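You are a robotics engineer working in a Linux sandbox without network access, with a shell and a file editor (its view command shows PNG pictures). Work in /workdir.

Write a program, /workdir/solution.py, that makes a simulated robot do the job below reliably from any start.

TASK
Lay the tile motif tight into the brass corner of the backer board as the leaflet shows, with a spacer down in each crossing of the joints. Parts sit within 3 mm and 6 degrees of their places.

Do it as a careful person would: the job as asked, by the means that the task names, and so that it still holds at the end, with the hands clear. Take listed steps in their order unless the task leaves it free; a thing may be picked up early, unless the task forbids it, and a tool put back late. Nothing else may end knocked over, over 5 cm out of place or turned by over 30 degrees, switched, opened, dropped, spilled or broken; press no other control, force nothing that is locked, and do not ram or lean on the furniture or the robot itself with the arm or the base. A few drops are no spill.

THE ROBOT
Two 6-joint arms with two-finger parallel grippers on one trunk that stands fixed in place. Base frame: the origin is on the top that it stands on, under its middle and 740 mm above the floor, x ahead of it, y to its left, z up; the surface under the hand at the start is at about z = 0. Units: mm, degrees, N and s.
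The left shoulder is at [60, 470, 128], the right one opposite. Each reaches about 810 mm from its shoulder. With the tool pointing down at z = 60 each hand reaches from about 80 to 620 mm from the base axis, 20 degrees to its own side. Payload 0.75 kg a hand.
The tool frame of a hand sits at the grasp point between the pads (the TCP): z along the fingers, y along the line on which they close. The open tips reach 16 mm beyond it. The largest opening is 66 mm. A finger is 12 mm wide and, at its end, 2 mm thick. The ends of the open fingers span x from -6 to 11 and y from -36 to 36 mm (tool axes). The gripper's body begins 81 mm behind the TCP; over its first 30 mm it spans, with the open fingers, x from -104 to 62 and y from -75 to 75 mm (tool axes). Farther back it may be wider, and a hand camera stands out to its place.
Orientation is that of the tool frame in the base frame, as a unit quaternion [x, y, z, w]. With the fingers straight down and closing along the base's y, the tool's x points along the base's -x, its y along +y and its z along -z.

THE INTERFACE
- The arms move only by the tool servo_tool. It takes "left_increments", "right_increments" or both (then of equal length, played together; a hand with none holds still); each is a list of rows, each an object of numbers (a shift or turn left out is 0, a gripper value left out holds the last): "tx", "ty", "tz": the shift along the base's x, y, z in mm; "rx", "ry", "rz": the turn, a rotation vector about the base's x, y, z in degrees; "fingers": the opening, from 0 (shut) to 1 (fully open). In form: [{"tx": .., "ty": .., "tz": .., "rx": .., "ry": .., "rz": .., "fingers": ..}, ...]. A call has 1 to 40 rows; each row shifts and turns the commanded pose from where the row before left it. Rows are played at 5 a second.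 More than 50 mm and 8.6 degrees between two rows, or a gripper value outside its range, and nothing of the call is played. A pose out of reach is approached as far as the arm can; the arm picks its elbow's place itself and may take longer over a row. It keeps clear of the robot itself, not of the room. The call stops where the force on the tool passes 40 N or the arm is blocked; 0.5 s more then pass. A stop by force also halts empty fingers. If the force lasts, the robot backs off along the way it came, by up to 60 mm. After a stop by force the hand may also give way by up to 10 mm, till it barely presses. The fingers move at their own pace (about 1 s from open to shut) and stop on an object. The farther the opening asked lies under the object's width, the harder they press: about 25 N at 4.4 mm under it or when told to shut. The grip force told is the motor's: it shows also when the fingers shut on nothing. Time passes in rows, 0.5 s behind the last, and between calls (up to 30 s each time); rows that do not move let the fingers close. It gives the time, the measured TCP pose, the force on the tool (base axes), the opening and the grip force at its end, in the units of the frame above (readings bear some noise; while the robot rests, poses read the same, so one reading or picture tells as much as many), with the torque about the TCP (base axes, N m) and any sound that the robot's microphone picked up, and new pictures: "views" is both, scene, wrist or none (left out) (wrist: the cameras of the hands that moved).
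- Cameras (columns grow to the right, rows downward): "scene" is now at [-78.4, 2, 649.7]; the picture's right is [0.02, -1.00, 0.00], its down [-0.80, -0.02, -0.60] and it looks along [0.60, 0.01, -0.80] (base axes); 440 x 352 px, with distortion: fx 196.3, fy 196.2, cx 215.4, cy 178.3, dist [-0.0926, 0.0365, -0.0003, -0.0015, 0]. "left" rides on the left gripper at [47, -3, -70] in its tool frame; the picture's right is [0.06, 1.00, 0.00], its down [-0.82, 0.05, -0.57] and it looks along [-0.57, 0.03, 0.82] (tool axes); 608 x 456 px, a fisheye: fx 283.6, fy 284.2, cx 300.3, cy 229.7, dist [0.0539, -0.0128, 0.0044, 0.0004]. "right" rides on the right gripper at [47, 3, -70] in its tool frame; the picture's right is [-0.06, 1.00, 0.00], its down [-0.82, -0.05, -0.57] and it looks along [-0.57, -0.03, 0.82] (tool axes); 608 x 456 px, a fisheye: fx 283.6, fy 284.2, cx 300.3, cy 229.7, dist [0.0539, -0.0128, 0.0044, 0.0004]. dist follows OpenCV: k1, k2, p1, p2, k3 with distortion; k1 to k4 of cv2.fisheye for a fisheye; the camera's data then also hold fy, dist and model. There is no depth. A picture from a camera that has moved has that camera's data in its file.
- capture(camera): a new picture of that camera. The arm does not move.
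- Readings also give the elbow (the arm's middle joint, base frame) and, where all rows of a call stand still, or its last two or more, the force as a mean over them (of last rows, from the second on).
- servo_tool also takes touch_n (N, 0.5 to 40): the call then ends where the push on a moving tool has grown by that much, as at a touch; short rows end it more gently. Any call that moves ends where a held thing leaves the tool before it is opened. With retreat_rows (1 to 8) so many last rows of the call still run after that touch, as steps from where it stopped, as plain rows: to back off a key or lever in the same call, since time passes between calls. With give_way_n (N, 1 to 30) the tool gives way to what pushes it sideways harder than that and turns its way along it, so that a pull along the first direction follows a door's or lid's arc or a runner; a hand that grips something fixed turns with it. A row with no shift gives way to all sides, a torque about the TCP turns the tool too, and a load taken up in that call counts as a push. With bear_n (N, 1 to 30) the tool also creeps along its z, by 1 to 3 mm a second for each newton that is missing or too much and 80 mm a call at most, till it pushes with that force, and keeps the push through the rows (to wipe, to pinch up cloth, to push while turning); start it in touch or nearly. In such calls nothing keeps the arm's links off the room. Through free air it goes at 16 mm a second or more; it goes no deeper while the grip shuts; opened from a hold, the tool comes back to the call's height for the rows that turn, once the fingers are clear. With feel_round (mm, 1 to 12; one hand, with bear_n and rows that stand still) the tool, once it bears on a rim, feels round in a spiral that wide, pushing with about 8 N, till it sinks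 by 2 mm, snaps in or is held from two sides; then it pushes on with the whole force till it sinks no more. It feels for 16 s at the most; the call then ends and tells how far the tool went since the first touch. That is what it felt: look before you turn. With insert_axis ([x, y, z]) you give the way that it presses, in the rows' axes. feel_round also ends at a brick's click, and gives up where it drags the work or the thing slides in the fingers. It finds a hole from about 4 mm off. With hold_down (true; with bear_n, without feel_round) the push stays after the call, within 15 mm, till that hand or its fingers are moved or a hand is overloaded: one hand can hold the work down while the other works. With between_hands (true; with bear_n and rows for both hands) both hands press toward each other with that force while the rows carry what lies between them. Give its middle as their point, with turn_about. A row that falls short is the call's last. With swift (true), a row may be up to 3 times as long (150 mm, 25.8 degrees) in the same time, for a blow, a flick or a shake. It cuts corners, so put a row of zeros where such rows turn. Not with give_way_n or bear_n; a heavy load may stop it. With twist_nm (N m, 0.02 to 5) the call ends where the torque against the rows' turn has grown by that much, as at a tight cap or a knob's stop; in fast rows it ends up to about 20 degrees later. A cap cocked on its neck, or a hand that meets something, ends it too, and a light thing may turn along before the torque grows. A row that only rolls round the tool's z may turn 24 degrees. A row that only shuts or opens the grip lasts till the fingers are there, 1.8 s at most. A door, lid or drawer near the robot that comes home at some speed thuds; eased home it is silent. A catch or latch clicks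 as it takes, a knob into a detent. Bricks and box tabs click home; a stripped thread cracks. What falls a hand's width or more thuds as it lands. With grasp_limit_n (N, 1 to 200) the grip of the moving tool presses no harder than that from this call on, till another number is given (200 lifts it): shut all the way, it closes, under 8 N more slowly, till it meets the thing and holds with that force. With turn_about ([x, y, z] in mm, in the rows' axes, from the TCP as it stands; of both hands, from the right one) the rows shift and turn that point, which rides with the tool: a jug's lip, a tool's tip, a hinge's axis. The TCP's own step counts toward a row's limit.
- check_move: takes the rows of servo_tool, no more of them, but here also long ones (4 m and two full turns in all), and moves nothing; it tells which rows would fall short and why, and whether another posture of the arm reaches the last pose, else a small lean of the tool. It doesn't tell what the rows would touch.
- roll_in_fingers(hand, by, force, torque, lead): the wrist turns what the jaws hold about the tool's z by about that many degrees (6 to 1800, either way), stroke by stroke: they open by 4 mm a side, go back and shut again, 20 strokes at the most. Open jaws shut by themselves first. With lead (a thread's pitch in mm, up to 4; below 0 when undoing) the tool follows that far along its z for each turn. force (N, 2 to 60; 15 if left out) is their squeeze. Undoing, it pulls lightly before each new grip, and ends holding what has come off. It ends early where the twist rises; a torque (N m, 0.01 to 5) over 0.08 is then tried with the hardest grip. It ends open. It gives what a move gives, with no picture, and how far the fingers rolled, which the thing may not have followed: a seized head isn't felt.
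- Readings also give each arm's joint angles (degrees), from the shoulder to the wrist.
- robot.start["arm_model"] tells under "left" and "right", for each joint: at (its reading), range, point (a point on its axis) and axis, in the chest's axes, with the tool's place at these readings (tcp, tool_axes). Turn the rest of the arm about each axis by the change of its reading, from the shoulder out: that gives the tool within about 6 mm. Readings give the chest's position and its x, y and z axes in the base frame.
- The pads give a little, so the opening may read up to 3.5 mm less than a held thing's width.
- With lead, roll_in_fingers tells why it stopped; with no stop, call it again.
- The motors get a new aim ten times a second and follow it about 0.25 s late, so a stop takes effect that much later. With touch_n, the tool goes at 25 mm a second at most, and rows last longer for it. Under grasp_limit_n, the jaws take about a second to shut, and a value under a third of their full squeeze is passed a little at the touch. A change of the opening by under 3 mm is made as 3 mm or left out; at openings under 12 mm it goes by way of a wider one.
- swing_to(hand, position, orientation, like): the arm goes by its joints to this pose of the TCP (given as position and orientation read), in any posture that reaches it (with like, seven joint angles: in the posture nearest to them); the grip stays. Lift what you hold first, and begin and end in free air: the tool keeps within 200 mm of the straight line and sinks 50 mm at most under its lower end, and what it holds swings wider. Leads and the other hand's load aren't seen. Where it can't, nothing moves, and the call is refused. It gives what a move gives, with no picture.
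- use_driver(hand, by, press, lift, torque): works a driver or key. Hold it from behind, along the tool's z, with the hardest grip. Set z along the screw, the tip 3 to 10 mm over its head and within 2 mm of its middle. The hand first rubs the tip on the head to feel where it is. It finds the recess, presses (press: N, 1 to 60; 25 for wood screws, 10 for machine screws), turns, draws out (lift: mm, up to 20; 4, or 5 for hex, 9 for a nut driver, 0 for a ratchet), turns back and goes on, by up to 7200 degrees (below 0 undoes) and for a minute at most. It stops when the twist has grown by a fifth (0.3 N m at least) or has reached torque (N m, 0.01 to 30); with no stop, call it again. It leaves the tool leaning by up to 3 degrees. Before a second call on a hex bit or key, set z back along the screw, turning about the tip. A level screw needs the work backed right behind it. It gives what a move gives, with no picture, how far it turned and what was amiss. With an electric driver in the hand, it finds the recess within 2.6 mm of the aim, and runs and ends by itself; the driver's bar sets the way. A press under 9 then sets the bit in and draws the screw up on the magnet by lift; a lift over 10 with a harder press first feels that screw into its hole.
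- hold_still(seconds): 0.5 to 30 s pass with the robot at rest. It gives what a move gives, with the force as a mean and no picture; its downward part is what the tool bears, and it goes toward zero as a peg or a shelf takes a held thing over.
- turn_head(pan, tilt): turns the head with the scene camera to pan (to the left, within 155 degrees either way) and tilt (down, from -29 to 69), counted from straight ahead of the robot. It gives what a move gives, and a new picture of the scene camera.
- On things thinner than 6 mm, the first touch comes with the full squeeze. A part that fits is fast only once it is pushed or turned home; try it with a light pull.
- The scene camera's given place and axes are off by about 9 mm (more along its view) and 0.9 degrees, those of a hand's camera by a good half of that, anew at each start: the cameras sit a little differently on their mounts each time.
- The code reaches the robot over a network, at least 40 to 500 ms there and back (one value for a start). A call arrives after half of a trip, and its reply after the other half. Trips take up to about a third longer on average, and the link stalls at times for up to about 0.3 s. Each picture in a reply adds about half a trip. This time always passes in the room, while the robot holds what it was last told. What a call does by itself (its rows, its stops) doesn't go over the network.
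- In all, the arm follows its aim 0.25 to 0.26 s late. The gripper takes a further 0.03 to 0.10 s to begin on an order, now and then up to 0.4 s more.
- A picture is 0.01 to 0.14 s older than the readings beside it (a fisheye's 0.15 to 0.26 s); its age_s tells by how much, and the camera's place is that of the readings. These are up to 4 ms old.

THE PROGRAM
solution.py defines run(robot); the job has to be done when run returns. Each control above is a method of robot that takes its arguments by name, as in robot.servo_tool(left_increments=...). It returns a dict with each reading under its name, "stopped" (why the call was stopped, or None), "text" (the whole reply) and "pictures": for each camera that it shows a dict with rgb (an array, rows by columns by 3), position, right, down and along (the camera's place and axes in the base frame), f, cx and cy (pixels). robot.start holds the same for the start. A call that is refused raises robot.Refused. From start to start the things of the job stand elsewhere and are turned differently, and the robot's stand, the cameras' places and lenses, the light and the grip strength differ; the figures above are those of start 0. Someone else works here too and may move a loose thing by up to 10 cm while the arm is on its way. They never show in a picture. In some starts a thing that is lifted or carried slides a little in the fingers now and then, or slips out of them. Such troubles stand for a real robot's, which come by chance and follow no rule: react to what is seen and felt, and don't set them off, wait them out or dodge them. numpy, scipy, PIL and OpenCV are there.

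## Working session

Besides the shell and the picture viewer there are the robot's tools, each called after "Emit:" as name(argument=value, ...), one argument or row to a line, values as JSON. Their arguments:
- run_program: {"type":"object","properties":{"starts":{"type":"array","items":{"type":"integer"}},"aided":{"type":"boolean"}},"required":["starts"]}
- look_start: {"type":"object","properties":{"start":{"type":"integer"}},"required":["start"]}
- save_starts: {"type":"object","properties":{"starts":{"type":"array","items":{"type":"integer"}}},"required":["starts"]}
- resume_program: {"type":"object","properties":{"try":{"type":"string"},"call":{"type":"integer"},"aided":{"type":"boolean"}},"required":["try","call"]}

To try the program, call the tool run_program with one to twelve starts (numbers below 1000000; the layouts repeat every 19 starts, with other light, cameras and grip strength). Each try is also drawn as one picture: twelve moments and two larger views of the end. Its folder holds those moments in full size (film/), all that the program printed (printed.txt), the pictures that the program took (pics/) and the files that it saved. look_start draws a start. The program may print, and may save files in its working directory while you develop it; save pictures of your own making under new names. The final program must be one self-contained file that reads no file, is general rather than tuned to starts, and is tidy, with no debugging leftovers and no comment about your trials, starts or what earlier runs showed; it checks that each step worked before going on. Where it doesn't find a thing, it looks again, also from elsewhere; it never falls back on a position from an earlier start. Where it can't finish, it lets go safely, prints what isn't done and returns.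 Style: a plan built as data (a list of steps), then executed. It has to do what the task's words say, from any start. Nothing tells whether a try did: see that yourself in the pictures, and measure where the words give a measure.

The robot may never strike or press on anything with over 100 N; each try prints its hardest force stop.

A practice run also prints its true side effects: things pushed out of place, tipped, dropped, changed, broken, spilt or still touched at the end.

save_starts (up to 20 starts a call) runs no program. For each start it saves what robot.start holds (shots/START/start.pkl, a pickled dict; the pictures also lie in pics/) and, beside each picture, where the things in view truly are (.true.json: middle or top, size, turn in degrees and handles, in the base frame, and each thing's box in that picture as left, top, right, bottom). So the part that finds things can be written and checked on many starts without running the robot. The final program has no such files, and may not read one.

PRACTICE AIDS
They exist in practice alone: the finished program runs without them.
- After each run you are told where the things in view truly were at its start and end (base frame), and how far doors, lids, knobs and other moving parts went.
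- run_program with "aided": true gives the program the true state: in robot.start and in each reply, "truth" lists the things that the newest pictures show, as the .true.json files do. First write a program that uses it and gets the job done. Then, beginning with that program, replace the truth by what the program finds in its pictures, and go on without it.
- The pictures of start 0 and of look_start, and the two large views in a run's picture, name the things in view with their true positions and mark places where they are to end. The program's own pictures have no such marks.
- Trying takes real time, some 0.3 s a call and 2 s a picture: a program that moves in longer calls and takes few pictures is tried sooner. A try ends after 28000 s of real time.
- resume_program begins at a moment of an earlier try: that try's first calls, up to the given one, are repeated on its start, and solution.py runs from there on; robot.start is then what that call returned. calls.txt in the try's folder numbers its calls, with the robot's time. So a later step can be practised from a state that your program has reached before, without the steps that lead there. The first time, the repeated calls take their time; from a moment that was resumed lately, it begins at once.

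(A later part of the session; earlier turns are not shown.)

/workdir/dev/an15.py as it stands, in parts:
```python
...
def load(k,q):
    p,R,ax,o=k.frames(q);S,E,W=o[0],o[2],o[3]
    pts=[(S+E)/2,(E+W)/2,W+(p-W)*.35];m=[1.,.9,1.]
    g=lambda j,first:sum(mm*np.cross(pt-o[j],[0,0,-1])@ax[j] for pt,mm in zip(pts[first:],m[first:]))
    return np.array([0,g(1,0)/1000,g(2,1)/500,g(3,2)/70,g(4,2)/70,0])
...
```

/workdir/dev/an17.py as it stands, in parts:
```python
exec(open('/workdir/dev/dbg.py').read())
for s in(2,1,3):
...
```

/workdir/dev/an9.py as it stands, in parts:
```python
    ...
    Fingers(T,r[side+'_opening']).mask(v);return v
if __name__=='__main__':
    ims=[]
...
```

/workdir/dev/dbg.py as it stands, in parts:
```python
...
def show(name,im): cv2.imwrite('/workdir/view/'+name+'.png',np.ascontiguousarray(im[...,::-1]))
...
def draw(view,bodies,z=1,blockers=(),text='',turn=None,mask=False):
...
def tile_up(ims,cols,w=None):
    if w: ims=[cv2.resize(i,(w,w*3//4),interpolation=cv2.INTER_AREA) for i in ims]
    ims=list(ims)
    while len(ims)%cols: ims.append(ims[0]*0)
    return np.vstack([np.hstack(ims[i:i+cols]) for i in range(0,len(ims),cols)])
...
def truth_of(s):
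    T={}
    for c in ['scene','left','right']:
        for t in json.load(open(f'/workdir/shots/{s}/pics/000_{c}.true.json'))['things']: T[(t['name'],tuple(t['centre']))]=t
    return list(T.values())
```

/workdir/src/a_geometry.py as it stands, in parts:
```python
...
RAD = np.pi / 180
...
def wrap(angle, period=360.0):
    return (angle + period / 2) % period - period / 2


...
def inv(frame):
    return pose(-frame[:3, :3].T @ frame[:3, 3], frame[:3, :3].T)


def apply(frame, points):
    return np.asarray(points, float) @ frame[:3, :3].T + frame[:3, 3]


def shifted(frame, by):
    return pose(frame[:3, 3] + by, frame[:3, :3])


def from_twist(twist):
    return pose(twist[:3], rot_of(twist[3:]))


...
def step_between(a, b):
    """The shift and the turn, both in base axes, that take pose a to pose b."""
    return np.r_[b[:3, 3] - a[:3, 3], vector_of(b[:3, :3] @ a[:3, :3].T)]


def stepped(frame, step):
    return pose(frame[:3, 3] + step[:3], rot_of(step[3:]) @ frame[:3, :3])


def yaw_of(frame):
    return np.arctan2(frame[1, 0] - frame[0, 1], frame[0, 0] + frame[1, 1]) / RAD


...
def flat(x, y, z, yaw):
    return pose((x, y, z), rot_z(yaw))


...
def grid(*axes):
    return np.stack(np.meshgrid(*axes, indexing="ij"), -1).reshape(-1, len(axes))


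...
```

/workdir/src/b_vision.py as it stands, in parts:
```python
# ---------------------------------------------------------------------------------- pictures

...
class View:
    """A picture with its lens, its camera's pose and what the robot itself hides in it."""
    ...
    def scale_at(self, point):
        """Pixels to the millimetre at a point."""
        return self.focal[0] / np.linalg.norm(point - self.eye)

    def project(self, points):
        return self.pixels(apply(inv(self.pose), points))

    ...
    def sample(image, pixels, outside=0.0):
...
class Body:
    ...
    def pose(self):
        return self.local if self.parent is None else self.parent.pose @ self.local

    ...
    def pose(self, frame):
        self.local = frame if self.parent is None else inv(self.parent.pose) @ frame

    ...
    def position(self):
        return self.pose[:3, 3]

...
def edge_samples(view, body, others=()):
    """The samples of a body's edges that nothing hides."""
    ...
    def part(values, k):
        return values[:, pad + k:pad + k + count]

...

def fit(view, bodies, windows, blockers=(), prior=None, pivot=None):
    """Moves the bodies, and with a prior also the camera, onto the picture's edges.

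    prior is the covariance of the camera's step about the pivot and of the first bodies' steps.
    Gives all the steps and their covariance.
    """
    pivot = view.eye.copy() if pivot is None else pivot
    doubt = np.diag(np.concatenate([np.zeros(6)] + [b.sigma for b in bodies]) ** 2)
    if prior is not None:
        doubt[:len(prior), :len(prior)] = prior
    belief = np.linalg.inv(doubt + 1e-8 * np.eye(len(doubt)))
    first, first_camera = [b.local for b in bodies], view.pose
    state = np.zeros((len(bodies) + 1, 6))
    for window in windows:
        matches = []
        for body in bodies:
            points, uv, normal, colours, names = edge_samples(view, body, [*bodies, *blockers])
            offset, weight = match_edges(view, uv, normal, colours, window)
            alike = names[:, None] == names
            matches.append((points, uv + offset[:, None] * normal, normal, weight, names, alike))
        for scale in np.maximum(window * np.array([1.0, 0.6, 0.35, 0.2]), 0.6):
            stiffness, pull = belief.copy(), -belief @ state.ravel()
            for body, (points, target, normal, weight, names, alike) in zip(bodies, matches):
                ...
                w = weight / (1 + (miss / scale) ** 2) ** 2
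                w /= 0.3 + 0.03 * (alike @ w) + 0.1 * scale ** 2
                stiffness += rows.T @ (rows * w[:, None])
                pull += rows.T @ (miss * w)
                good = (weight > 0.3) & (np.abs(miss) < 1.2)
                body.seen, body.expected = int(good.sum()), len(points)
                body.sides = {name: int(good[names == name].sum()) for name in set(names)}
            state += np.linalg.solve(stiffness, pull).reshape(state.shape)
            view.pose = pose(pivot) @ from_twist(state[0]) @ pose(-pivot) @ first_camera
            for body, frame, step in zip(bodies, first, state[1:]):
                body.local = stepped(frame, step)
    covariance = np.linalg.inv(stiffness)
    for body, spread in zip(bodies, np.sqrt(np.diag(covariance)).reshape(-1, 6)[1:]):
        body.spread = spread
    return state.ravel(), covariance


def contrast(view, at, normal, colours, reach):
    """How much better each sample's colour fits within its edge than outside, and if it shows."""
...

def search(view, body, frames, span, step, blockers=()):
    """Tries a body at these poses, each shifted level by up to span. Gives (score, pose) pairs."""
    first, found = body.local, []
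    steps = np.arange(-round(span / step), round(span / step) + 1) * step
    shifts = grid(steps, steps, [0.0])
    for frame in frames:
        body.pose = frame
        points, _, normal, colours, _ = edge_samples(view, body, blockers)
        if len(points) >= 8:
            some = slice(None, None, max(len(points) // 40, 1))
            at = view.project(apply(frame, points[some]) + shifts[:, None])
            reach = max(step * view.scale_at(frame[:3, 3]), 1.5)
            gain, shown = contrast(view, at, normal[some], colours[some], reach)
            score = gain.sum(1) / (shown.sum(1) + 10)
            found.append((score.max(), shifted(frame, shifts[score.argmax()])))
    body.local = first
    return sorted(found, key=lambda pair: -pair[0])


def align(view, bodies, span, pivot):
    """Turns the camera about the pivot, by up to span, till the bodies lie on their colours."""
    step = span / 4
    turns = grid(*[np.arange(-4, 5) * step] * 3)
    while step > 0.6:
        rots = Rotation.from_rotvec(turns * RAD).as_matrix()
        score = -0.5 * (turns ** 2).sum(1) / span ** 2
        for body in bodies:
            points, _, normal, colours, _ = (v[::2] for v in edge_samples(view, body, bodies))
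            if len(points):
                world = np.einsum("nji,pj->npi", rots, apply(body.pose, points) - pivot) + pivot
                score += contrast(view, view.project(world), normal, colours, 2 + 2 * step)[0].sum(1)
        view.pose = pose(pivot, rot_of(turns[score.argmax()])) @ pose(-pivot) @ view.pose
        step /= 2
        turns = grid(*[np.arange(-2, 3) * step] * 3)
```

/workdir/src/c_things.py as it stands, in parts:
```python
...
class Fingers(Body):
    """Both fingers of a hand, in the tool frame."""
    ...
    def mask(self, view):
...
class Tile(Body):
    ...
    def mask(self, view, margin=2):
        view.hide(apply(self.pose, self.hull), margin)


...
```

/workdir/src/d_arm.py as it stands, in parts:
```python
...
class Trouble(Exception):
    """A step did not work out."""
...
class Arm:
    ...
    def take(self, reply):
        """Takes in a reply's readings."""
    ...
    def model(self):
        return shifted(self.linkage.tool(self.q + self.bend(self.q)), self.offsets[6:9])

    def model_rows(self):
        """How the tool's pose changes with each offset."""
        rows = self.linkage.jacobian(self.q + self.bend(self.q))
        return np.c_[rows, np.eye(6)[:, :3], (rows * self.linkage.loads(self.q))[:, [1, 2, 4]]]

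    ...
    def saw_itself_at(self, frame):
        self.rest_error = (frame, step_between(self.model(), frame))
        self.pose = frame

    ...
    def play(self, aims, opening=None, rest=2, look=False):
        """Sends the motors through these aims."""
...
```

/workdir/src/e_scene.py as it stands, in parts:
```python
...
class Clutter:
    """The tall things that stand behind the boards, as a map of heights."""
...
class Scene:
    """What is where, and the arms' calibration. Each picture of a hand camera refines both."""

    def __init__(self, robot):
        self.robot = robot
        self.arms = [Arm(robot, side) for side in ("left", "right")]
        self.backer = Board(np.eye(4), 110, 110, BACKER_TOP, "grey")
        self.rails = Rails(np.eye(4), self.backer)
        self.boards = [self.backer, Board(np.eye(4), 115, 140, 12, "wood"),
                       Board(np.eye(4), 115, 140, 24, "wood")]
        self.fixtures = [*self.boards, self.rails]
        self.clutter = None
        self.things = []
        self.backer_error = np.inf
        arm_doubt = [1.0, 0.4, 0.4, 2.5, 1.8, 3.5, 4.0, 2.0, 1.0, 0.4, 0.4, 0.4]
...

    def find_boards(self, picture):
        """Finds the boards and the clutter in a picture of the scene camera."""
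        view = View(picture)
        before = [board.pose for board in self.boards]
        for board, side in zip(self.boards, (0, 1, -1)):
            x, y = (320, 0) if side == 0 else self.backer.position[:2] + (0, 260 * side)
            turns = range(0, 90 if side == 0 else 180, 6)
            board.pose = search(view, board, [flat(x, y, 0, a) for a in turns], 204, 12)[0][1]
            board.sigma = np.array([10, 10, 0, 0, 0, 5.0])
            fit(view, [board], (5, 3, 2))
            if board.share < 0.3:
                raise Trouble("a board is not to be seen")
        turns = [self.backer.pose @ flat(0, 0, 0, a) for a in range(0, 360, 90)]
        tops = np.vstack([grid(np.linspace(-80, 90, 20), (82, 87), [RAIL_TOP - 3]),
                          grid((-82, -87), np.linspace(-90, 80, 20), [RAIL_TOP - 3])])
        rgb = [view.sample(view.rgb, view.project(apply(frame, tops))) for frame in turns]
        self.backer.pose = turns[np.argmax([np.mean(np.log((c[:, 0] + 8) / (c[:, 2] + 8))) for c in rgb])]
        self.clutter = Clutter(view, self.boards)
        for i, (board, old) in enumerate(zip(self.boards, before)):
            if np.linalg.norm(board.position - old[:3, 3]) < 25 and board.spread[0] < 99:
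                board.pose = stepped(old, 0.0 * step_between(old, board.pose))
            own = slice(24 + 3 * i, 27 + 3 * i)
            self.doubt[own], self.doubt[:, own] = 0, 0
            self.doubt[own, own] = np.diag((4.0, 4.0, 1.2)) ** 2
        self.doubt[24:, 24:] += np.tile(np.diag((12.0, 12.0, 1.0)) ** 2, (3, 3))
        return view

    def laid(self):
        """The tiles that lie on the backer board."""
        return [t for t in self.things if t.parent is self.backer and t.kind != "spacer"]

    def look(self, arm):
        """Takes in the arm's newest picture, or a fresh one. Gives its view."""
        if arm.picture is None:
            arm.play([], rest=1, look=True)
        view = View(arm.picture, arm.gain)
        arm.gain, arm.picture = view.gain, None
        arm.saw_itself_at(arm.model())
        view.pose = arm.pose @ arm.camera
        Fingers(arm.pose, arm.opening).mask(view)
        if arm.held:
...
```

```bash
cd /workdir; python3 - <<'E'
import re
s=open('src/b_vision.py').read()
s=s.replace('''def fit(view, bodies, windows, blockers=(), prior=None, pivot=None):
    """Moves the bodies, and with a prior also the camera, onto the picture's edges.

    prior is the covariance of the camera's step about the pivot and of the first bodies' steps.
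    Gives all the steps and their covariance.
    """''','''def fit(view, bodies, windows, blockers=(), prior=None, pivot=None, guess=()):
    """Moves the bodies, and with a prior also the camera, onto the picture's edges.

    prior is the covariance of the camera's step about the pivot and of the first bodies' steps,
    and guess what these begin as. Gives all the steps and their covariance.
    """''')
s=s.replace('''    state = np.zeros((len(bodies) + 1, 6))
    for window in windows:
''','''    state = np.r_[guess, np.zeros(len(doubt) - len(guess))].reshape(-1, 6)

    def take_steps():
        view.pose = pose(pivot) @ from_twist(state[0]) @ pose(-pivot) @ first_camera
        for moved, frame, step in zip(bodies, first, state[1:]):
            moved.local = stepped(frame, step)

    take_steps()
    for window in windows:
''')
s=s.replace('''            view.pose = pose(pivot) @ from_twist(state[0]) @ pose(-pivot) @ first_camera
            for body, frame, step in zip(bodies, first, state[1:]):
                body.local = stepped(frame, step)
    covariance''','''            take_steps()
    covariance''')
i=s.index('def align(')
s=s[:i]+'''def align(view, bodies, prior, pivot):
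    """Draws steps of the camera about the pivot, and gives those that suit the picture best."""
    samples = [(body, edge_samples(view, body, bodies)) for body in bodies]
    points = np.vstack([apply(body.pose, s[0]) for body, s in samples])[::2] - pivot
    normal, colours = (np.concatenate([s[k] for _, s in samples])[::2] for k in (2, 3))
    chance, belief = np.random.default_rng(0), np.linalg.inv(prior)
    best = np.zeros((1, 6))
    for spread, reach in ((1.2, 12), (0.5, 7), (0.25, 4), (0.12, 3)):
        steps = chance.multivariate_normal(np.zeros(6), prior * spread ** 2, 1500)
        steps += best[np.arange(len(steps)) % len(best)]
        rots = Rotation.from_rotvec(steps[:, 3:] * RAD).as_matrix()
        at = view.project((points - steps[:, None, :3]) @ rots + pivot)
        score = contrast(view, at, normal, colours, reach)[0].sum(1) - ((steps @ belief) * steps).sum(1) / 2
        best = steps[np.argsort(-score)[:10]]
    return best[0]


'''
open('src/b_vision.py','w').write(s)

s=open('src/e_scene.py').read()
i=s.index('    def find_boards(')
s=s[:i]+'''    def find_boards(self, picture):
        """Finds the boards and the clutter in a picture of the scene camera."""
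        view = View(picture)
        for board, side in zip(self.boards, (0, 1, -1)):
            x, y = (320, 0) if side == 0 else self.backer.position[:2] + (0, 260 * side)
            turns = range(0, 90 if side == 0 else 180, 6)
            board.pose = search(view, board, [flat(x, y, 0, a) for a in turns], 204, 12)[0][1]
            board.sigma = np.array([10, 10, 0, 0, 0, 5.0])
            fit(view, [board], (5, 3, 2))
            if board.share < 0.3:
                raise Trouble("a board is not to be seen")
            self.forget(board, 4.0, 1.2)
        turns = [self.backer.pose @ flat(0, 0, 0, a) for a in range(0, 360, 90)]
        tops = np.vstack([grid(np.linspace(-80, 90, 20), (82, 87), [RAIL_TOP - 3]),
                          grid((-82, -87), np.linspace(-90, 80, 20), [RAIL_TOP - 3])])
        rgb = [view.sample(view.rgb, view.project(apply(frame, tops))) for frame in turns]
        self.backer.pose = turns[np.argmax([np.mean(np.log((c[:, 0] + 8) / (c[:, 2] + 8))) for c in rgb])]
        self.clutter = Clutter(view, self.boards)
        self.doubt[24:, 24:] += np.tile(np.diag((12.0, 12.0, 1.0)) ** 2, (3, 3))
        return view

    def forget(self, board, shift, turn):
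        """Sets how unsure a board's place is."""
        first = 24 + 3 * self.boards.index(board)
        own = slice(first, first + 3)
        self.doubt[own], self.doubt[:, own] = 0, 0
        self.doubt[own, own] = np.diag((shift, shift, turn)) ** 2

    def laid(self):
        """The tiles that lie in their places on the backer board."""
        return [t for t in self.things if t.parent is self.backer and t.kind != "spacer"]

    def look(self, arm):
        """Takes in the arm's newest picture, or a fresh one. Gives its view."""
        if arm.picture is None:
            arm.play([], rest=1, look=True)
        view = View(arm.picture, arm.gain)
        arm.gain, arm.picture = view.gain, None
        arm.saw_itself_at(arm.model())
        view.pose = arm.pose @ arm.camera
        Fingers(arm.pose, arm.opening).mask(view)
        if arm.held:
            self.see_held(view, arm.held)
        self.register(view, arm)
        return view

    def register(self, view, arm):
        """Fits the camera to the boards and the laid tiles, and learns from the fit."""
        own = 12 * self.arms.index(arm)
        rows = np.zeros((24, 33))
        rows[:6, own:own + 12] = arm.model_rows()
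        rows[[6, 7, 11, 12, 13, 17, 18, 19, 23], range(24, 33)] = 1
        self.doubt += np.diag(self.DRIFT ** 2)
        prior = rows @ self.doubt @ rows.T + np.diag(np.r_[np.repeat((0.6, 0.22), 3), [1e-3] * 18] ** 2)
        pivot, bodies = arm.pose[:3, 3], [*self.fixtures, *self.laid()]
        blockers = [t for t in self.things if t.parent is not arm and t not in bodies]
        between = prior[:6, :6] + prior[6:12, 6:12] - prior[:6, 6:12] - prior[6:12, :6]
        windows, guess = (6, 3, 2), ()
        if np.max(np.diag(between) / np.repeat((3.0, 0.7), 3) ** 2) > 1:
            windows, guess = (10, 6, 3, 2), align(view, self.fixtures, between, pivot)
        steps, covariance = fit(view, bodies, windows, blockers, prior, pivot, guess)
        gain = self.doubt @ rows.T @ np.linalg.inv(prior)
        self.doubt -= gain @ (prior - covariance[:24, :24]) @ gain.T
        for each, change in zip(self.arms, (gain @ steps[:24])[:24].reshape(2, 12)):
            each.offsets += change
        arm.saw_itself_at(view.pose @ inv(arm.camera))
'''
s=s.replace('''    """What is where, and the arms' calibration. Each picture of a hand camera refines both."""
''','''    """What is where, and the arms' calibration. Each picture of a hand camera refines both."""

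    # How much each arm's offsets and each board's place may change from picture to picture.
    DRIFT = np.r_[np.tile(np.repeat((0.01, 0.03, 0.005), (6, 3, 3)), 2), 0.8, 0.8, 0.25,
                  [0.15, 0.15, 0.05] * 2]
''')
open('src/e_scene.py','w').write(s)
E
cat > dev/t1.py <<'E'
exec(open('/workdir/dev/dbg.py').read())
import time
class Fake: pass
def replay(run):
    D=pickle.load(open(f'/workdir/runs/{run}/log.pkl','rb'));rb=Fake();rb.start=D['start']
    sc=Scene(rb);sc.find_boards(rb.start['pictures']['scene'])
    for l in D['log']:
        r=l['r']
        for arm in sc.arms:
            if arm.side in (r.get('pictures') or {}) and arm.side==l['side']:
                arm.take(r);yield sc,arm,r
if __name__=='__main__':
  for run in sys.argv[1:]:
    ims=[]
    for sc,arm,r in replay(run):
        t=time.time();p0=arm.pose;v=sc.look(arm);t=time.time()-t
        tb=[t for t in r['truth'] if t['name']=='backer board']
        e=np.r_[sc.backer.position[:2]-tb[0]['centre'][:2],wrap(yaw_of(sc.backer.pose)-tb[0].get('yaw',0))] if tb else ''
        print(arm.side[0],'%.1fs'%t,'step',step_between(p0,arm.pose),[(b.seen,b.expected) for b in sc.fixtures],e)
        ims.append(draw(v,sc.fixtures,text=str(len(ims))))
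    show('a',tile_up(ims[:24],6,304))
E
python3 dev/t1.py 006_start1
```

```text
l 0.1s step [-9.15 -5.87  6.54 -1.85  2.70  3.52] [(76, 88), (23, 58), (8, 8), (92, 92)] [-7.64 -8.94  0.89]
l 0.0s step [ 0.84  0.37  0.08 -0.00  0.13 -0.04] [(84, 96), (21, 55), (8, 8), (104, 105)] [-7.76 -8.48  0.76]
l 0.0s step [-0.11 -0.10 -0.12 -0.03 -0.02 -0.15] [(71, 87), (22, 57), (3, 4), (92, 92)] [-7.22 -8.13  0.72]
l 0.0s step [ 0.27  0.51 -0.41  0.13 -0.02 -0.02] [(69, 80), (24, 53), (0, 0), (83, 84)] [-6.80 -8.05  0.63]
l 0.0s step [ 0.16  0.08 -0.01  0.01 -0.02 -0.00] [(71, 86), (23, 58), (1, 1), (89, 90)] [-6.93 -8.12  0.63]
l 0.0s step [-0.01 -0.08  0.15 -0.06  0.02 -0.02] [(71, 83), (24, 59), (0, 0), (89, 90)] [-6.96 -8.15  0.61]
l 0.0s step [-0.01 -0.16 -0.44 -0.01  0.02 -0.04] [(73, 83), (24, 59), (0, 0), (89, 90)] [-6.81 -8.08  0.63]
l 0.0s step [ 0.17  0.74 -0.77  0.17  0.05 -0.15] [(89, 98), (23, 61), (14, 14), (95, 97)] [-6.95 -7.74  0.42]
l 0.0s step [-0.02 -0.14  1.11 -0.12 -0.08 -0.03] [(87, 99), (23, 61), (14, 14), (96, 96)] [-7.03 -7.72  0.42]
l 0.0s step [ 0.31 -0.29  0.64 -0.11 -0.10 -0.05] [(77, 93), (26, 66), (9, 9), (95, 96)] [-6.96 -7.48  0.36]
l 0.0s step [-0.16  0.50 -0.80  0.11  0.15 -0.01] [(85, 96), (26, 63), (11, 11), (94, 95)] [-6.95 -7.55  0.39]
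l 0.0s step [ 0.17  0.33 -0.55  0.11  0.00 -0.01] [(87, 101), (20, 56), (17, 17), (97, 97)] [-6.66 -7.38  0.36]
l 0.0s step [ 0.59 -0.32  1.27 -0.38 -0.22 -0.08] [(88, 99), (24, 57), (15, 15), (94, 95)] [-6.91 -7.24  0.30]
l 0.0s step [-0.54  0.03 -0.59  0.27  0.16  0.07] [(126, 141), (22, 59), (19, 19), (105, 106)] [-7.20 -7.53  0.35]
l 0.0s step [-0.25 -0.45  0.51 -0.11  0.01  0.04] [(85, 101), (23, 60), (14, 14), (99, 101)] [-6.76 -7.41  0.31]
l 0.0s step [ 0.11  0.30 -0.45 -0.00  0.04 -0.03] [(72, 85), (22, 47), (8, 8), (86, 86)] [-6.59 -7.44  0.28]
l 0.0s step [ 0.60  0.45 -0.13  0.20 -0.19 -0.03] [(78, 92), (25, 59), (12, 12), (92, 93)] [-7.13 -7.40  0.28]
l 0.0s step [-0.10 -0.49 -0.06 -0.21  0.06 -0.08] [(95, 114), (25, 74), (8, 8), (96, 97)] [-6.71 -7.13  0.19]
l 0.0s step [-0.18  0.41  0.31  0.14  0.12 -0.01] [(87, 98), (23, 61), (12, 12), (98, 100)] [-6.56 -7.16  0.25]
l 0.0s step [ 0.29  0.65 -0.38  0.09  0.03 -0.05] [(75, 91), (21, 41), (17, 17), (95, 96)] [-6.21 -6.93  0.24]
l 0.0s step [ 0.11 -0.68  0.10 -0.21 -0.12  0.06] [(80, 96), (26, 60), (12, 12), (95, 95)] [-6.65 -6.94  0.23]
l 0.0s step [-0.34  0.23  0.18  0.12  0.08 -0.01] [(73, 93), (26, 66), (12, 12), (96, 97)] [-6.64 -7.00  0.27]
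l 0.0s step [ 0.19  0.04 -0.09 -0.03 -0.05  0.07] [(81, 96), (25, 60), (12, 12), (95, 97)] [-6.48 -6.97  0.21]
l 0.0s step [-0.01 -0.11 -0.19 -0.05  0.03  0.05] [(92, 106), (21, 54), (13, 13), (97, 98)] [-6.38 -6.94  0.17]
l 0.0s step [ 0.04  0.08  0.13  0.02 -0.01 -0.25] [(81, 96), (25, 60), (12, 12), (93, 95)] [-6.39 -6.92  0.29]
```

```bash
cd /workdir; python3 dev/t1.py 005_start4 005_start8 005_start13 006_start6 006_start12 006_start11| awk '{ if (NR%1==0) print }' | cut -c1-140 | awk 'NR<=26 || NR%3==0'
```

```text
l 0.2s step [ 0.09  9.00  3.06  1.69  1.33  0.76] [(146, 146), (88, 125), (33, 34), (134, 135)] [-5.23 -2.18 -0.35]
l 0.0s step [-3.10 -2.80 -0.60 -0.44  0.78  0.30] [(70, 73), (54, 59), (3, 3), (110, 117)] [-6.85 -2.81 -0.17]
l 0.0s step [-2.37  0.21 -0.28 -0.06  0.17 -0.02] [(114, 115), (39, 46), (68, 77), (115, 119)] [-8.76 -2.23 -0.08]
l 0.0s step [-2.12 -0.04 -0.03  0.44 -0.07  0.27] [(79, 84), (27, 44), (9, 9), (85, 89)] [-11.02  -3.22  -0.16]
l 0.0s step [ 0.40 -0.62 -0.16  0.10  0.07  0.02] [(74, 74), (95, 120), (0, 0), (43, 45)] [-10.45  -4.28  -0.07]
l 0.0s step [ 0.08  0.37  0.10  0.08 -0.09 -0.11] [(75, 76), (90, 118), (0, 0), (45, 48)] [-10.29  -4.15   0.04]
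l 0.0s step [ 0.26 -0.70  0.05 -0.21 -0.17 -0.08] [(63, 66), (94, 108), (0, 0), (38, 38)] [-10.28  -3.78   0.13]
l 0.0s step [ 0.22 -0.46  0.41 -0.15 -0.00 -0.11] [(26, 30), (52, 77), (0, 0), (26, 26)] [-10.05  -4.20   0.21]
r 0.2s step [-2.12 -2.50 -2.33  0.49 -2.07  7.62] [(145, 145), (18, 23), (115, 127), (117, 119)] [-3.78 -1.43  0.50]
r 0.0s step [-0.62  0.02 -0.40  0.04  0.26 -0.04] [(78, 80), (0, 0), (39, 39), (91, 91)] [-4.12 -1.19  0.49]
r 0.0s step [-0.11  0.94 -0.34  0.23 -0.15 -0.10] [(89, 124), (74, 97), (47, 47), (103, 125)] [-3.97 -1.01  0.43]
r 0.0s step [-0.10  0.16 -0.16 -0.10  0.14  0.01] [(66, 66), (2, 2), (29, 29), (25, 55)] [-3.69 -0.97  0.48]
r 0.0s step [ 0.28 -0.44 -0.21 -0.34  0.14  0.05] [(76, 76), (0, 0), (81, 90), (14, 21)] [-3.58 -1.15  0.50]
r 0.0s step [ 0.02 -0.77  0.21  0.04  0.20 -0.22] [(77, 77), (0, 0), (88, 97), (16, 22)] [-3.90 -1.18  0.54]
r 0.0s step [ 0.55  2.20 -0.65  0.50 -0.56  0.34] [(70, 70), (0, 0), (85, 94), (11, 16)] [-4.64 -1.44  0.52]
r 0.0s step [-0.21 -0.29 -0.49 -0.10  0.14  0.09] [(79, 87), (7, 8), (60, 71), (43, 43)] [-4.11 -1.47  0.47]
l 0.0s step [ 0.42 -0.34  0.53 -0.01 -0.12  0.13] [(64, 64), (108, 139), (0, 0), (55, 55)] [-4.16 -1.86  0.40]
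l 0.0s step [ 0.13 -0.47  0.14 -0.15 -0.06 -0.14] [(64, 64), (108, 139), (0, 0), (55, 55)] [-4.10 -1.81  0.38]
l 0.0s step [ 0.03  0.04  0.07  0.06  0.00 -0.01] [(61, 62), (105, 138), (0, 0), (54, 55)] [-3.98 -1.84  0.35]
l 0.2s step [ 0.90 -0.05  1.03  0.47 -0.63  0.48] [(146, 146), (106, 130), (30, 30), (84, 88)] [-0.23 -0.51 -1.11]
l 0.0s step [-3.32 -3.43 -0.23 -0.38  0.55  0.41] [(49, 80), (34, 45), (0, 0), (25, 54)] [37.44 -9.44 -0.86]
l 0.0s step [-0.10 -0.40 -0.27  0.08  0.18  0.24] [(34, 115), (39, 48), (70, 73), (40, 94)] [37.88 -3.68 -0.53]
l 0.0s step [ 0.37  0.61 -1.03  0.26  0.15  0.09] [(48, 88), (35, 36), (4, 5), (14, 123)] [38.31 -2.74 -0.60]
l 0.0s step [ 0.35  0.47  0.33  0.16  0.09  0.01] [(48, 82), (92, 126), (0, 0), (0, 78)] [38.41 -2.10 -0.43]
l 0.0s step [ 0.33  0.23 -0.03 -0.05 -0.10 -0.12] [(45, 80), (92, 125), (0, 0), (0, 78)] [38.31 -1.95 -0.36]
l 0.0s step [-0.89 -0.66 -0.44 -0.21 -0.28 -0.07] [(47, 77), (73, 129), (0, 0), (0, 74)] [36.90 -0.75 -0.34]
l 0.0s step [-0.80 -0.39 -0.97  0.03 -0.07 -0.28] [(59, 80), (79, 95), (15, 16), (25, 112)] [35.49 -2.24 -0.15]
r 0.0s step [-0.55  0.14 -0.31  0.09  0.01 -0.18] [(102, 116), (14, 29), (25, 35), (80, 106)] [21.17 -7.02 -0.74]
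r 0.0s step [-0.41  0.09  0.09  0.01  0.02  0.01] [(77, 77), (0, 0), (39, 108), (96, 101)] [20.29 -6.26 -1.08]
l 0.0s step [-0.50  3.13  2.00  1.06  0.40  0.62] [(100, 176), (91, 118), (64, 73), (61, 122)] [23.18 -7.17 -1.52]
l 0.2s step [ 3.84 -3.90  2.53 -1.27  0.14  4.71] [(148, 148), (80, 111), (35, 35), (102, 105)] [ 5.80 -2.07  0.93]
l 0.0s step [ 0.27  1.53 -0.69  0.44  0.35 -0.03] [(89, 100), (23, 42), (16, 17), (81, 129)] [ 7.85  0.48  1.22]
l 0.0s step [-0.16 -1.05 -0.80 -0.29 -0.20 -0.01] [(72, 75), (59, 74), (0, 0), (44, 48)] [ 8.25  1.85  1.02]
r 0.0s step [-0.91 -3.27  0.00 -0.51 -0.03  1.06] [(9, 107), (0, 11), (21, 23), (0, 99)] [ 6.32  2.24  1.12]
r 0.0s step [-0.82  1.46 -0.79  0.39  0.01 -0.74] [(45, 81), (0, 0), (44, 111), (0, 18)] [ 5.88  3.26  0.68]
r 0.0s step [-1.21  0.38 -1.39 -0.90  0.04 -0.73] [(31, 36), (0, 0), (43, 104), (0, 0)] [ 2.40  5.61  0.88]
l 0.0s step [ 0.10 -0.15  0.02 -0.02 -0.10 -0.08] [(165, 165), (47, 69), (100, 113), (92, 122)] [ 6.60  2.56  0.54]
l 0.0s step [-0.53 -0.69 -0.37 -0.16 -0.08  0.14] [(78, 78), (24, 34), (7, 7), (104, 104)] [-4.81 -2.61 -0.50]
l 0.0s step [-1.96 -1.30 -0.15 -0.40  0.09 -0.04] [(35, 69), (8, 9), (40, 45), (74, 129)] [-6.78 -3.69 -0.37]
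l 0.0s step [ 0.25 -1.00  0.36 -0.19 -0.06  0.11] [(42, 42), (111, 142), (0, 0), (0, 0)] [-8.18 -4.73 -0.30]
r 0.2s step [-1.73  1.14 -5.33 -2.30 -4.04 -1.44] [(150, 150), (19, 28), (97, 113), (117, 118)] [-2.62 -3.01 -0.00]
r 0.0s step [-0.04  0.23  0.03 -0.57  0.11  0.03] [(115, 115), (80, 115), (2, 2), (122, 131)] [-1.42 -3.10  0.23]
r 0.0s step [-0.18 -0.06 -0.33 -0.39 -0.19  0.17] [(79, 81), (57, 87), (0, 0), (92, 96)] [-1.31 -3.12  0.17]
r 0.0s step [ 0.33  0.83  0.65 -0.03  0.02  0.06] [(45, 70), (21, 34), (100, 107), (54, 102)] [-1.25 -3.76  0.12]
l 0.0s step [-0.11  0.16 -0.53  0.07  0.03 -0.02] [(74, 74), (74, 102), (0, 0), (121, 121)] [ 5.14  2.94 -0.18]
l 0.0s step [-0.34 -0.32  0.14  0.05  0.24  0.03] [(68, 71), (16, 25), (13, 13), (22, 22)] [ 3.88  1.64 -0.11]
l 0.0s step [ 0.31 -0.03  0.16 -0.44 -0.06  0.01] [(107, 119), (18, 27), (17, 17), (126, 132)] [ 3.57  1.05 -0.16]
l 0.0s step [-0.25  0.07 -0.25  0.07  0.27  0.01] [(119, 129), (56, 64), (55, 75), (73, 110)] [ 4.07  0.41 -0.12]
r 0.0s step [-0.27  0.36 -0.17  0.10  0.02 -0.01] [(63, 72), (0, 0), (50, 52), (91, 94)] [-1.06 -1.28 -0.65]
r 0.0s step [-0.47  0.07  0.16  0.01  0.08  0.03] [(22, 55), (33, 46), (28, 28), (63, 118)] [-1.18 -1.15 -0.62]
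r 0.0s step [-0.22  0.11 -0.38 -0.00  0.02 -0.01] [(32, 32), (0, 0), (138, 141), (0, 0)] [-0.79 -1.57 -0.52]
l 0.2s step [-1.64 -5.96  2.39 -1.02 -0.65  2.40] [(145, 145), (60, 86), (36, 38), (127, 127)] [-0.31 -2.08 -0.42]
l 0.0s step [-1.14 -1.54 -0.21 -0.42  0.20  0.05] [(111, 111), (0, 0), (104, 122), (121, 128)] [ 0.60 -2.14 -0.35]
l 0.0s step [-0.47 -0.60 -0.47 -0.29  0.13 -0.13] [(70, 83), (0, 0), (81, 95), (82, 100)] [ 1.06 -2.62 -0.42]
l 0.0s step [ 0.00 -0.05  0.41 -0.02  0.05 -0.03] [(56, 67), (77, 112), (21, 24), (43, 99)] [ 1.67 -1.94 -0.42]
r 0.0s step [-0.79  0.90 -0.26 -0.00  0.54 -0.24] [(63, 67), (0, 0), (104, 105), (36, 41)] [ 0.30 -3.20 -0.78]
r 0.0s step [-0.27  0.29  0.22  0.10  0.16  0.05] [(66, 66), (7, 7), (15, 15), (33, 40)] [ 0.28 -2.62 -0.63]
r 0.0s step [ 0.25  0.95  0.10  0.08 -0.03  0.13] [(99, 119), (7, 10), (73, 74), (66, 120)] [-0.01 -2.78 -0.80]
r 0.0s step [-0.47  0.20 -0.13  0.21  0.15 -0.05] [(96, 98), (45, 72), (86, 98), (24, 89)] [ 0.20 -3.46 -0.80]
```

```bash
cd /workdir; python3 - <<'E'
import pickle,json
for r in ['005_start8','006_start6','006_start12','006_start11','005_start13','005_start4','004_start5','006_start2','006_start3','006_start16']:
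    D=pickle.load(open(f'runs/{r}/log.pkl','rb'));last={}
    for i,x in enumerate([D['start']]+[l['r'] for l in D['log']]):
        for t in x.get('truth') or []:
            if 'board' in t['name']:
                v=(tuple(t['centre']),t.get('yaw'))
                if t['name'] in last and last[t['name']]!=v: print(r,i,t['name'],last[t['name']],v,x['time_s'],x['left_position'],x['right_position'])
                last[t['name']]=v
E
python3 - <<'E'
exec(open('/workdir/dev/dbg.py').read())
for t in truth_of(0): print(t)
E
```

```text
005_start8 3 backer board ((347.0, 47.0, 18.0), 91.0) ((307.0, 56.0, 18.0), 91.0) 5.7 [325.6, 119.4, 81.7] [250.8, -300.0, 252.6]
006_start16 3 backer board ((348.0, -20.0, 18.0), -93.0) ((297.0, 14.0, 18.0), -89.0) 6.0 [322.0, 4.2, 108.0] [252.6, -329.4, 230.2]
{'name': 'backer board', 'centre': [302.0, -24.0, 18.0], 'size': [220.0, 220.0, 36.0], 'yaw': -179.0, 'tilt': 0, 'foot_top_z': [0.0, 36.0], 'box': [371, -107, 638, 174]}
{'name': 'corner tile', 'centre': [386.0, 141.0, 16.0], 'size': [50.0, 50.0, 10.0], 'yaw': 89.0, 'tilt': 29, 'foot_top_z': [0.0, 33.0], 'box': [572, 95, 630, 156]}
{'name': 'plain tile', 'centre': [458.0, 307.0, 17.0], 'size': [50.0, 50.0, 10.0], 'yaw': -79.0, 'tilt': 0, 'foot_top_z': [12.0, 22.0], 'box': [625, 161, 640, 194]}
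{'name': 'corner tile', 'centre': [377.0, 323.0, 17.0], 'size': [50.0, 50.0, 10.0], 'yaw': -71.0, 'tilt': 0, 'foot_top_z': [12.0, 22.0]}
{'name': 'plain tile', 'centre': [463.0, 181.0, 17.0], 'size': [50.0, 50.0, 10.0], 'yaw': 0.0, 'tilt': 0, 'foot_top_z': [12.0, 22.0], 'box': [578, 153, 619, 195]}
{'name': 'plain tile', 'centre': [221.0, 225.0, 17.0], 'size': [50.0, 50.0, 10.0], 'yaw': 34.0, 'tilt': 0, 'foot_top_z': [12.0, 22.0]}
{'name': 'plain tile', 'centre': [264.0, -191.0, 29.0], 'size': [50.0, 50.0, 10.0], 'yaw': -89.0, 'tilt': 0, 'foot_top_z': [24.0, 34.0], 'box': [336, -46, 410, 24]}
{'name': 'corner tile', 'centre': [224.0, 369.0, 17.0], 'size': [50.0, 50.0, 10.0], 'yaw': 86.0, 'tilt': 0, 'foot_top_z': [12.0, 22.0]}
{'name': 'plain tile', 'centre': [266.0, -351.0, 29.0], 'size': [50.0, 50.0, 10.0], 'yaw': -89.0, 'tilt': 0, 'foot_top_z': [24.0, 34.0], 'box': [151, -20, 232, 50]}
{'name': 'corner tile', 'centre': [265.0, -271.0, 29.0], 'size': [50.0, 50.0, 10.0], 'yaw': 1.0, 'tilt': 0, 'foot_top_z': [24.0, 34.0], 'box': [236, -35, 309, 29]}
{'name': 'tile spacer', 'centre': [367.0, -219.0, 29.0], 'size': [26.0, 26.0, 24.0], 'yaw': -89.0, 'tilt': 0, 'foot_top_z': [17.0, 41.0], 'box': [328, 82, 356, 109]}
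{'name': 'tile spacer', 'centre': [408.0, -398.0, 13.0], 'size': [26.0, 26.0, 24.0], 'yaw': -128.0, 'tilt': 44, 'foot_top_z': [-9.0, 34.0], 'box': [182, 133, 202, 154]}
{'name': 'tile spacer', 'centre': [489.0, -240.0, 13.0], 'size': [26.0, 26.0, 24.0], 'yaw': -134.0, 'tilt': 54, 'foot_top_z': [-6.0, 33.0], 'box': [319, 187, 339, 202]}
{'name': 'tile spacer', 'centre': [448.0, -318.0, 29.0], 'size': [26.0, 26.0, 24.0], 'yaw': -89.0, 'tilt': 0, 'foot_top_z': [17.0, 41.0], 'box': [248, 161, 270, 184]}
{'name': 'spacer parts board', 'centre': [335.0, -270.0, 12.0], 'size': [230.0, 280.0, 24.0], 'yaw': -89.0, 'tilt': 0, 'foot_top_z': [0.0, 24.0], 'box': [101, -84, 454, 199]}
{'name': 'tile parts board', 'centre': [332.0, 258.0, 6.0], 'size': [230.0, 280.0, 12.0], 'yaw': -90.0, 'tilt': 0, 'foot_top_z': [0.0, 12.0], 'box': [541, 20, 639, 189]}
```

```bash
cd /workdir; python3 - <<'E'
s=open('src/b_vision.py').read()
i=s.index('def search(');j=s.index('def align(')
s=s[:i]+'''def gathered(view, bodies, blockers, count):
    """About so many samples of the bodies' edges: base-frame points, normals and colours."""
    samples = [edge_samples(view, body, [*bodies, *blockers]) for body in bodies]
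    points = np.vstack([apply(body.pose, own[0]) for body, own in zip(bodies, samples)])
    some = slice(None, None, max(len(points) // count, 1))
    return [points[some]] + [np.concatenate([own[k] for own in samples])[some] for k in (2, 3)]


def search(view, bodies, frames, span, step, blockers=()):
    """Tries the first body, with its riders, at these poses, each shifted level by up to span.

    Gives the best pose near each of them, the best first.
    """
    first, found = bodies[0].local, []
    steps = np.arange(-round(span / step), round(span / step) + 1) * step
    shifts = grid(steps, steps, [0.0])
    for frame in frames:
        bodies[0].pose = frame
        points, normal, colours = gathered(view, bodies, blockers, 40 * len(bodies))
        score = np.zeros(1)
        if len(points) >= 8:
            reach = max(step * view.scale_at(frame[:3, 3]), 1.5)
            gain, shown = contrast(view, view.project(points + shifts[:, None]), normal, colours, reach)
            score = gain.sum(1) / (shown.sum(1) + 10)
        found.append((score.max(), shifted(frame, shifts[score.argmax()])))
    bodies[0].local = first
    return [frame for _, frame in sorted(found, key=lambda pair: -pair[0])]


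'''+s[j:]
s=s.replace('''    samples = [(body, edge_samples(view, body, bodies)) for body in bodies]
    points = np.vstack([apply(body.pose, s[0]) for body, s in samples])[::2] - pivot
    normal, colours = (np.concatenate([s[k] for _, s in samples])[::2] for k in (2, 3))
''','''    points, normal, colours = gathered(view, bodies, (), 150)
''').replace("(points - steps[:, None, :3]) @ rots","(points - pivot - steps[:, None, :3]) @ rots")
open('src/b_vision.py','w').write(s)

s=open('src/e_scene.py').read()
s=s.replace("search(view, board, [flat(x, y, 0, a) for a in turns], 204, 12)[0][1]","search(view, [board], [flat(x, y, 0, a) for a in turns], 204, 12)[0]")
i=s.index('    def register(')
s=s[:i]+'''    def register(self, view, arm):
        """Fits the camera to the boards, also where one has been moved, and learns from the fit."""
        self.doubt = self.doubt + np.diag(self.DRIFT ** 2)
        bodies = [*self.fixtures, *self.laid()]
        first = view.pose, self.doubt, [body.local for body in bodies]

        def attempt(moved=None, frame=None):
            view.pose, self.doubt = first[0], first[1].copy()
            for body, local in zip(bodies, first[2]):
                body.local = local
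            if moved:
                moved.pose = frame(moved)
                self.forget(moved, 8.0, 3.0)
            return self.fit_camera(view, arm, bodies), sum(body.seen for body in bodies)

        def elsewhere(board):
            frames = [shifted(board.pose @ flat(0, 0, 0, turn), (x, y, 0))
                      for x, y, turn in grid((-72, 0, 72), (-72, 0, 72), range(-28, 29, 4))]
            return search(view, self.parts(board), frames, 36, 6)[0]

        (rows, steps, prior, covariance), seen = attempt()
        lost = [board for board in self.boards if self.missing(board)]
        if lost:
            counts = [attempt(board, elsewhere)[1] * (not self.missing(board)) for board in lost]
            moved = lost[np.argmax(counts)] if max(counts) > seen + 20 else None
            rows, steps, prior, covariance = attempt(moved, elsewhere)[0]
        gain = self.doubt @ rows.T @ np.linalg.inv(prior)
        self.doubt -= gain @ (prior - covariance) @ gain.T
        for each, change in zip(self.arms, (gain @ steps)[:24].reshape(2, 12)):
            each.offsets += change
        arm.saw_itself_at(view.pose @ inv(arm.camera))

    def parts(self, board):
        return [board, self.rails] if board is self.backer else [board]

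    def missing(self, board):
        """Whether the last fit found too few of a board's edges."""
        seen, expected = np.sum([(part.seen, part.expected) for part in self.parts(board)], axis=0)
        return seen < (0.7 if board is self.backer else 0.5) * (expected - 25)

    def fit_camera(self, view, arm, bodies):
        own = 12 * self.arms.index(arm)
        rows = np.zeros((24, 33))
        rows[:6, own:own + 12] = arm.model_rows()
        rows[[6, 7, 11, 12, 13, 17, 18, 19, 23], range(24, 33)] = 1
        prior = rows @ self.doubt @ rows.T + np.diag(np.r_[np.repeat((0.6, 0.22), 3), [1e-3] * 18] ** 2)
        pivot = arm.pose[:3, 3]
        blockers = [t for t in self.things if t.parent is not arm and t not in bodies]
        between = prior[:6, :6] + prior[6:12, 6:12] - prior[:6, 6:12] - prior[6:12, :6]
        doubt = np.max(np.diag(between) / np.repeat((3.0, 0.7), 3) ** 2)
        guess = align(view, self.fixtures, between, pivot) if np.diag(prior)[3:6].max() > 0.5 else ()
        windows = (14, 9, 5, 3, 2) if doubt > 1 else (6, 3, 2)
        steps, covariance = fit(view, bodies, windows, blockers, prior, pivot, guess)
        return rows, steps[:24], prior, covariance[:24, :24]
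'''
open('src/e_scene.py','w').write(s)
E
sed -i 's/^        print(arm.side\[0\]/        if any(sc.missing(b) for b in sc.boards) or t>.15 or abs(step_between(p0,arm.pose)).max()>3: print(run,len(ims),arm.side[0]/' dev/t1.py
python3 dev/t1.py 005_start4 005_start8 006_start6 006_start12 006_start11 006_start16 006_start2 006_start3 005_start13 | cut -c1-160
```

```text
005_start4 0 l 0.2s step [-0.80  8.28  3.04  1.68  1.25  0.54] [(146, 146), (88, 125), (28, 32), (133, 135)] [-6.15 -3.01 -0.57]
005_start4 1 l 0.0s step [-3.29 -2.78 -0.80 -0.45  0.83  0.37] [(70, 73), (53, 59), (7, 7), (111, 117)] [-8.18 -3.58 -0.36]
005_start4 8 r 0.2s step [-1.78 -3.07 -2.47  0.58 -2.10  7.64] [(145, 145), (18, 24), (52, 124), (114, 119)] [-3.41 -1.74  0.50]
005_start4 9 r 0.3s step [-0.62 -0.06 -0.21 -0.01  0.17 -0.05] [(78, 80), (0, 0), (40, 45), (90, 90)] [-3.38 -1.89  0.50]
005_start4 10 r 0.3s step [ 0.34  1.13 -0.35  0.21 -0.11 -0.11] [(89, 124), (74, 98), (37, 48), (104, 125)] [-3.14 -1.51  0.47]
005_start8 0 l 0.2s step [ 0.92 -0.06  1.03  0.47 -0.65  0.48] [(146, 146), (106, 130), (30, 30), (84, 88)] [-0.13 -0.52 -1.10]
005_start8 1 l 0.7s step [-2.93 -2.10 -0.34 -0.39  0.58  0.51] [(76, 76), (34, 45), (0, 0), (26, 32)] [22.08 -8.14 -0.72]
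005_start8 2 l 0.7s step [-0.10 -0.16 -0.39  0.03  0.20  0.18] [(86, 114), (39, 48), (70, 73), (92, 111)] [-2.40 -2.61 -0.33]
005_start8 8 r 0.2s step [ 0.59 -5.08  4.75 -0.69  2.35 -4.80] [(148, 151), (31, 32), (114, 127), (140, 141)] [-1.16  0.08 -0.10]
005_start8 16 l 0.0s step [-0.78  3.19  2.05  0.91  0.60  0.76] [(164, 164), (91, 118), (64, 74), (111, 115)] [-0.03 -1.18 -0.30]
005_start8 17 l 0.0s step [ 1.47 -3.72 -0.88 -1.02 -0.82 -0.87] [(160, 160), (86, 113), (56, 76), (109, 117)] [-0.24 -0.49 -0.23]
006_start6 0 l 0.2s step [-2.15  4.01  3.13 -0.38  1.45 -2.79] [(146, 146), (82, 104), (37, 40), (122, 122)] [-5.24 -1.89 -0.56]
006_start6 5 l 0.4s step [-1.96 -1.30 -0.15 -0.40  0.09 -0.04] [(35, 69), (8, 9), (40, 45), (74, 129)] [-6.79 -3.68 -0.37]
006_start6 11 r 0.2s step [-1.73  1.14 -5.33 -2.30 -4.04 -1.44] [(150, 150), (19, 28), (97, 113), (117, 118)] [-2.63 -3.01 -0.00]
006_start6 20 r 0.3s step [ 0.33  0.83  0.65 -0.03  0.02  0.06] [(45, 70), (21, 34), (100, 107), (54, 102)] [-1.25 -3.75  0.12]
006_start12 0 l 0.2s step [ 4.34 -2.88  0.12 -1.47 -1.21  0.18] [(149, 149), (58, 87), (34, 35), (117, 118)] [ 6.82  0.31  0.03]
006_start12 9 l 0.4s step [ 0.99 -2.49  0.47  0.01 -0.05 -0.23] [(42, 60), (88, 113), (31, 35), (48, 95)] [ 3.80 -0.86 -0.43]
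006_start12 11 r 0.2s step [ 6.54 -9.79 -0.46 -0.40 -0.27  3.28] [(147, 147), (19, 29), (98, 122), (118, 125)] [ 3.98 -2.17 -0.26]
006_start12 16 r 0.4s step [-2.85  0.35 -0.45  0.15  0.56 -0.09] [(22, 55), (31, 46), (7, 31), (63, 118)] [ 0.36 -1.41 -0.26]
006_start12 21 r 0.0s step [-3.11  2.46 -0.17 -0.07  0.36 -0.25] [(78, 80), (47, 69), (88, 99), (54, 89)] [-2.01  0.01 -0.65]
006_start11 0 l 0.2s step [-1.64 -5.96  2.39 -1.02 -0.65  2.40] [(145, 145), (61, 86), (36, 38), (127, 127)] [-0.31 -2.07 -0.42]
006_start11 11 r 0.2s step [ 3.12 -6.84 -0.95 -3.50 -1.33 -2.47] [(148, 148), (24, 31), (116, 128), (91, 125)] [-0.37 -3.01 -0.74]Traceback (most recent call last):
  File "/workdir/dev/t1.py", line 21, in <module>
    show('a',tile_up(ims[:24],6,304))
             ~~~~~~~^^^^^^^^^^^^^^^^
  File "<string>", line 24, in tile_up
    return _nx.concatenate(arrs, 0, dtype=dtype, casting=casting)
           ~~~~~~~~~~~~~~~^^^^^^^^^^^^^^^^^^^^^^^^^^^^^^^^^^^^^^^
ValueError: need at least one array to concatenate
```

```bash
cd /workdir; cat > dev/t2.py <<'E'
exec(open('/workdir/dev/t1.py').read().split("if __name__")[0])
ims=[]
for a in sys.argv[1:]:
    run,ks=a.split(':');ks=list(map(int,ks.split(',')))
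    for i,(sc,arm,r) in enumerate(replay(run)):
        v=sc.look(arm)
        if i in ks: ims.append(draw(v,sc.fixtures,text=a+' %d'%i,mask=True))
        if i>=max(ks):break
show('a',tile_up(ims,2))
E
python3 dev/t2.py 006_start6:5 006_start12:16 005_start8:1 005_start4:8
```

```text
(no output)
```

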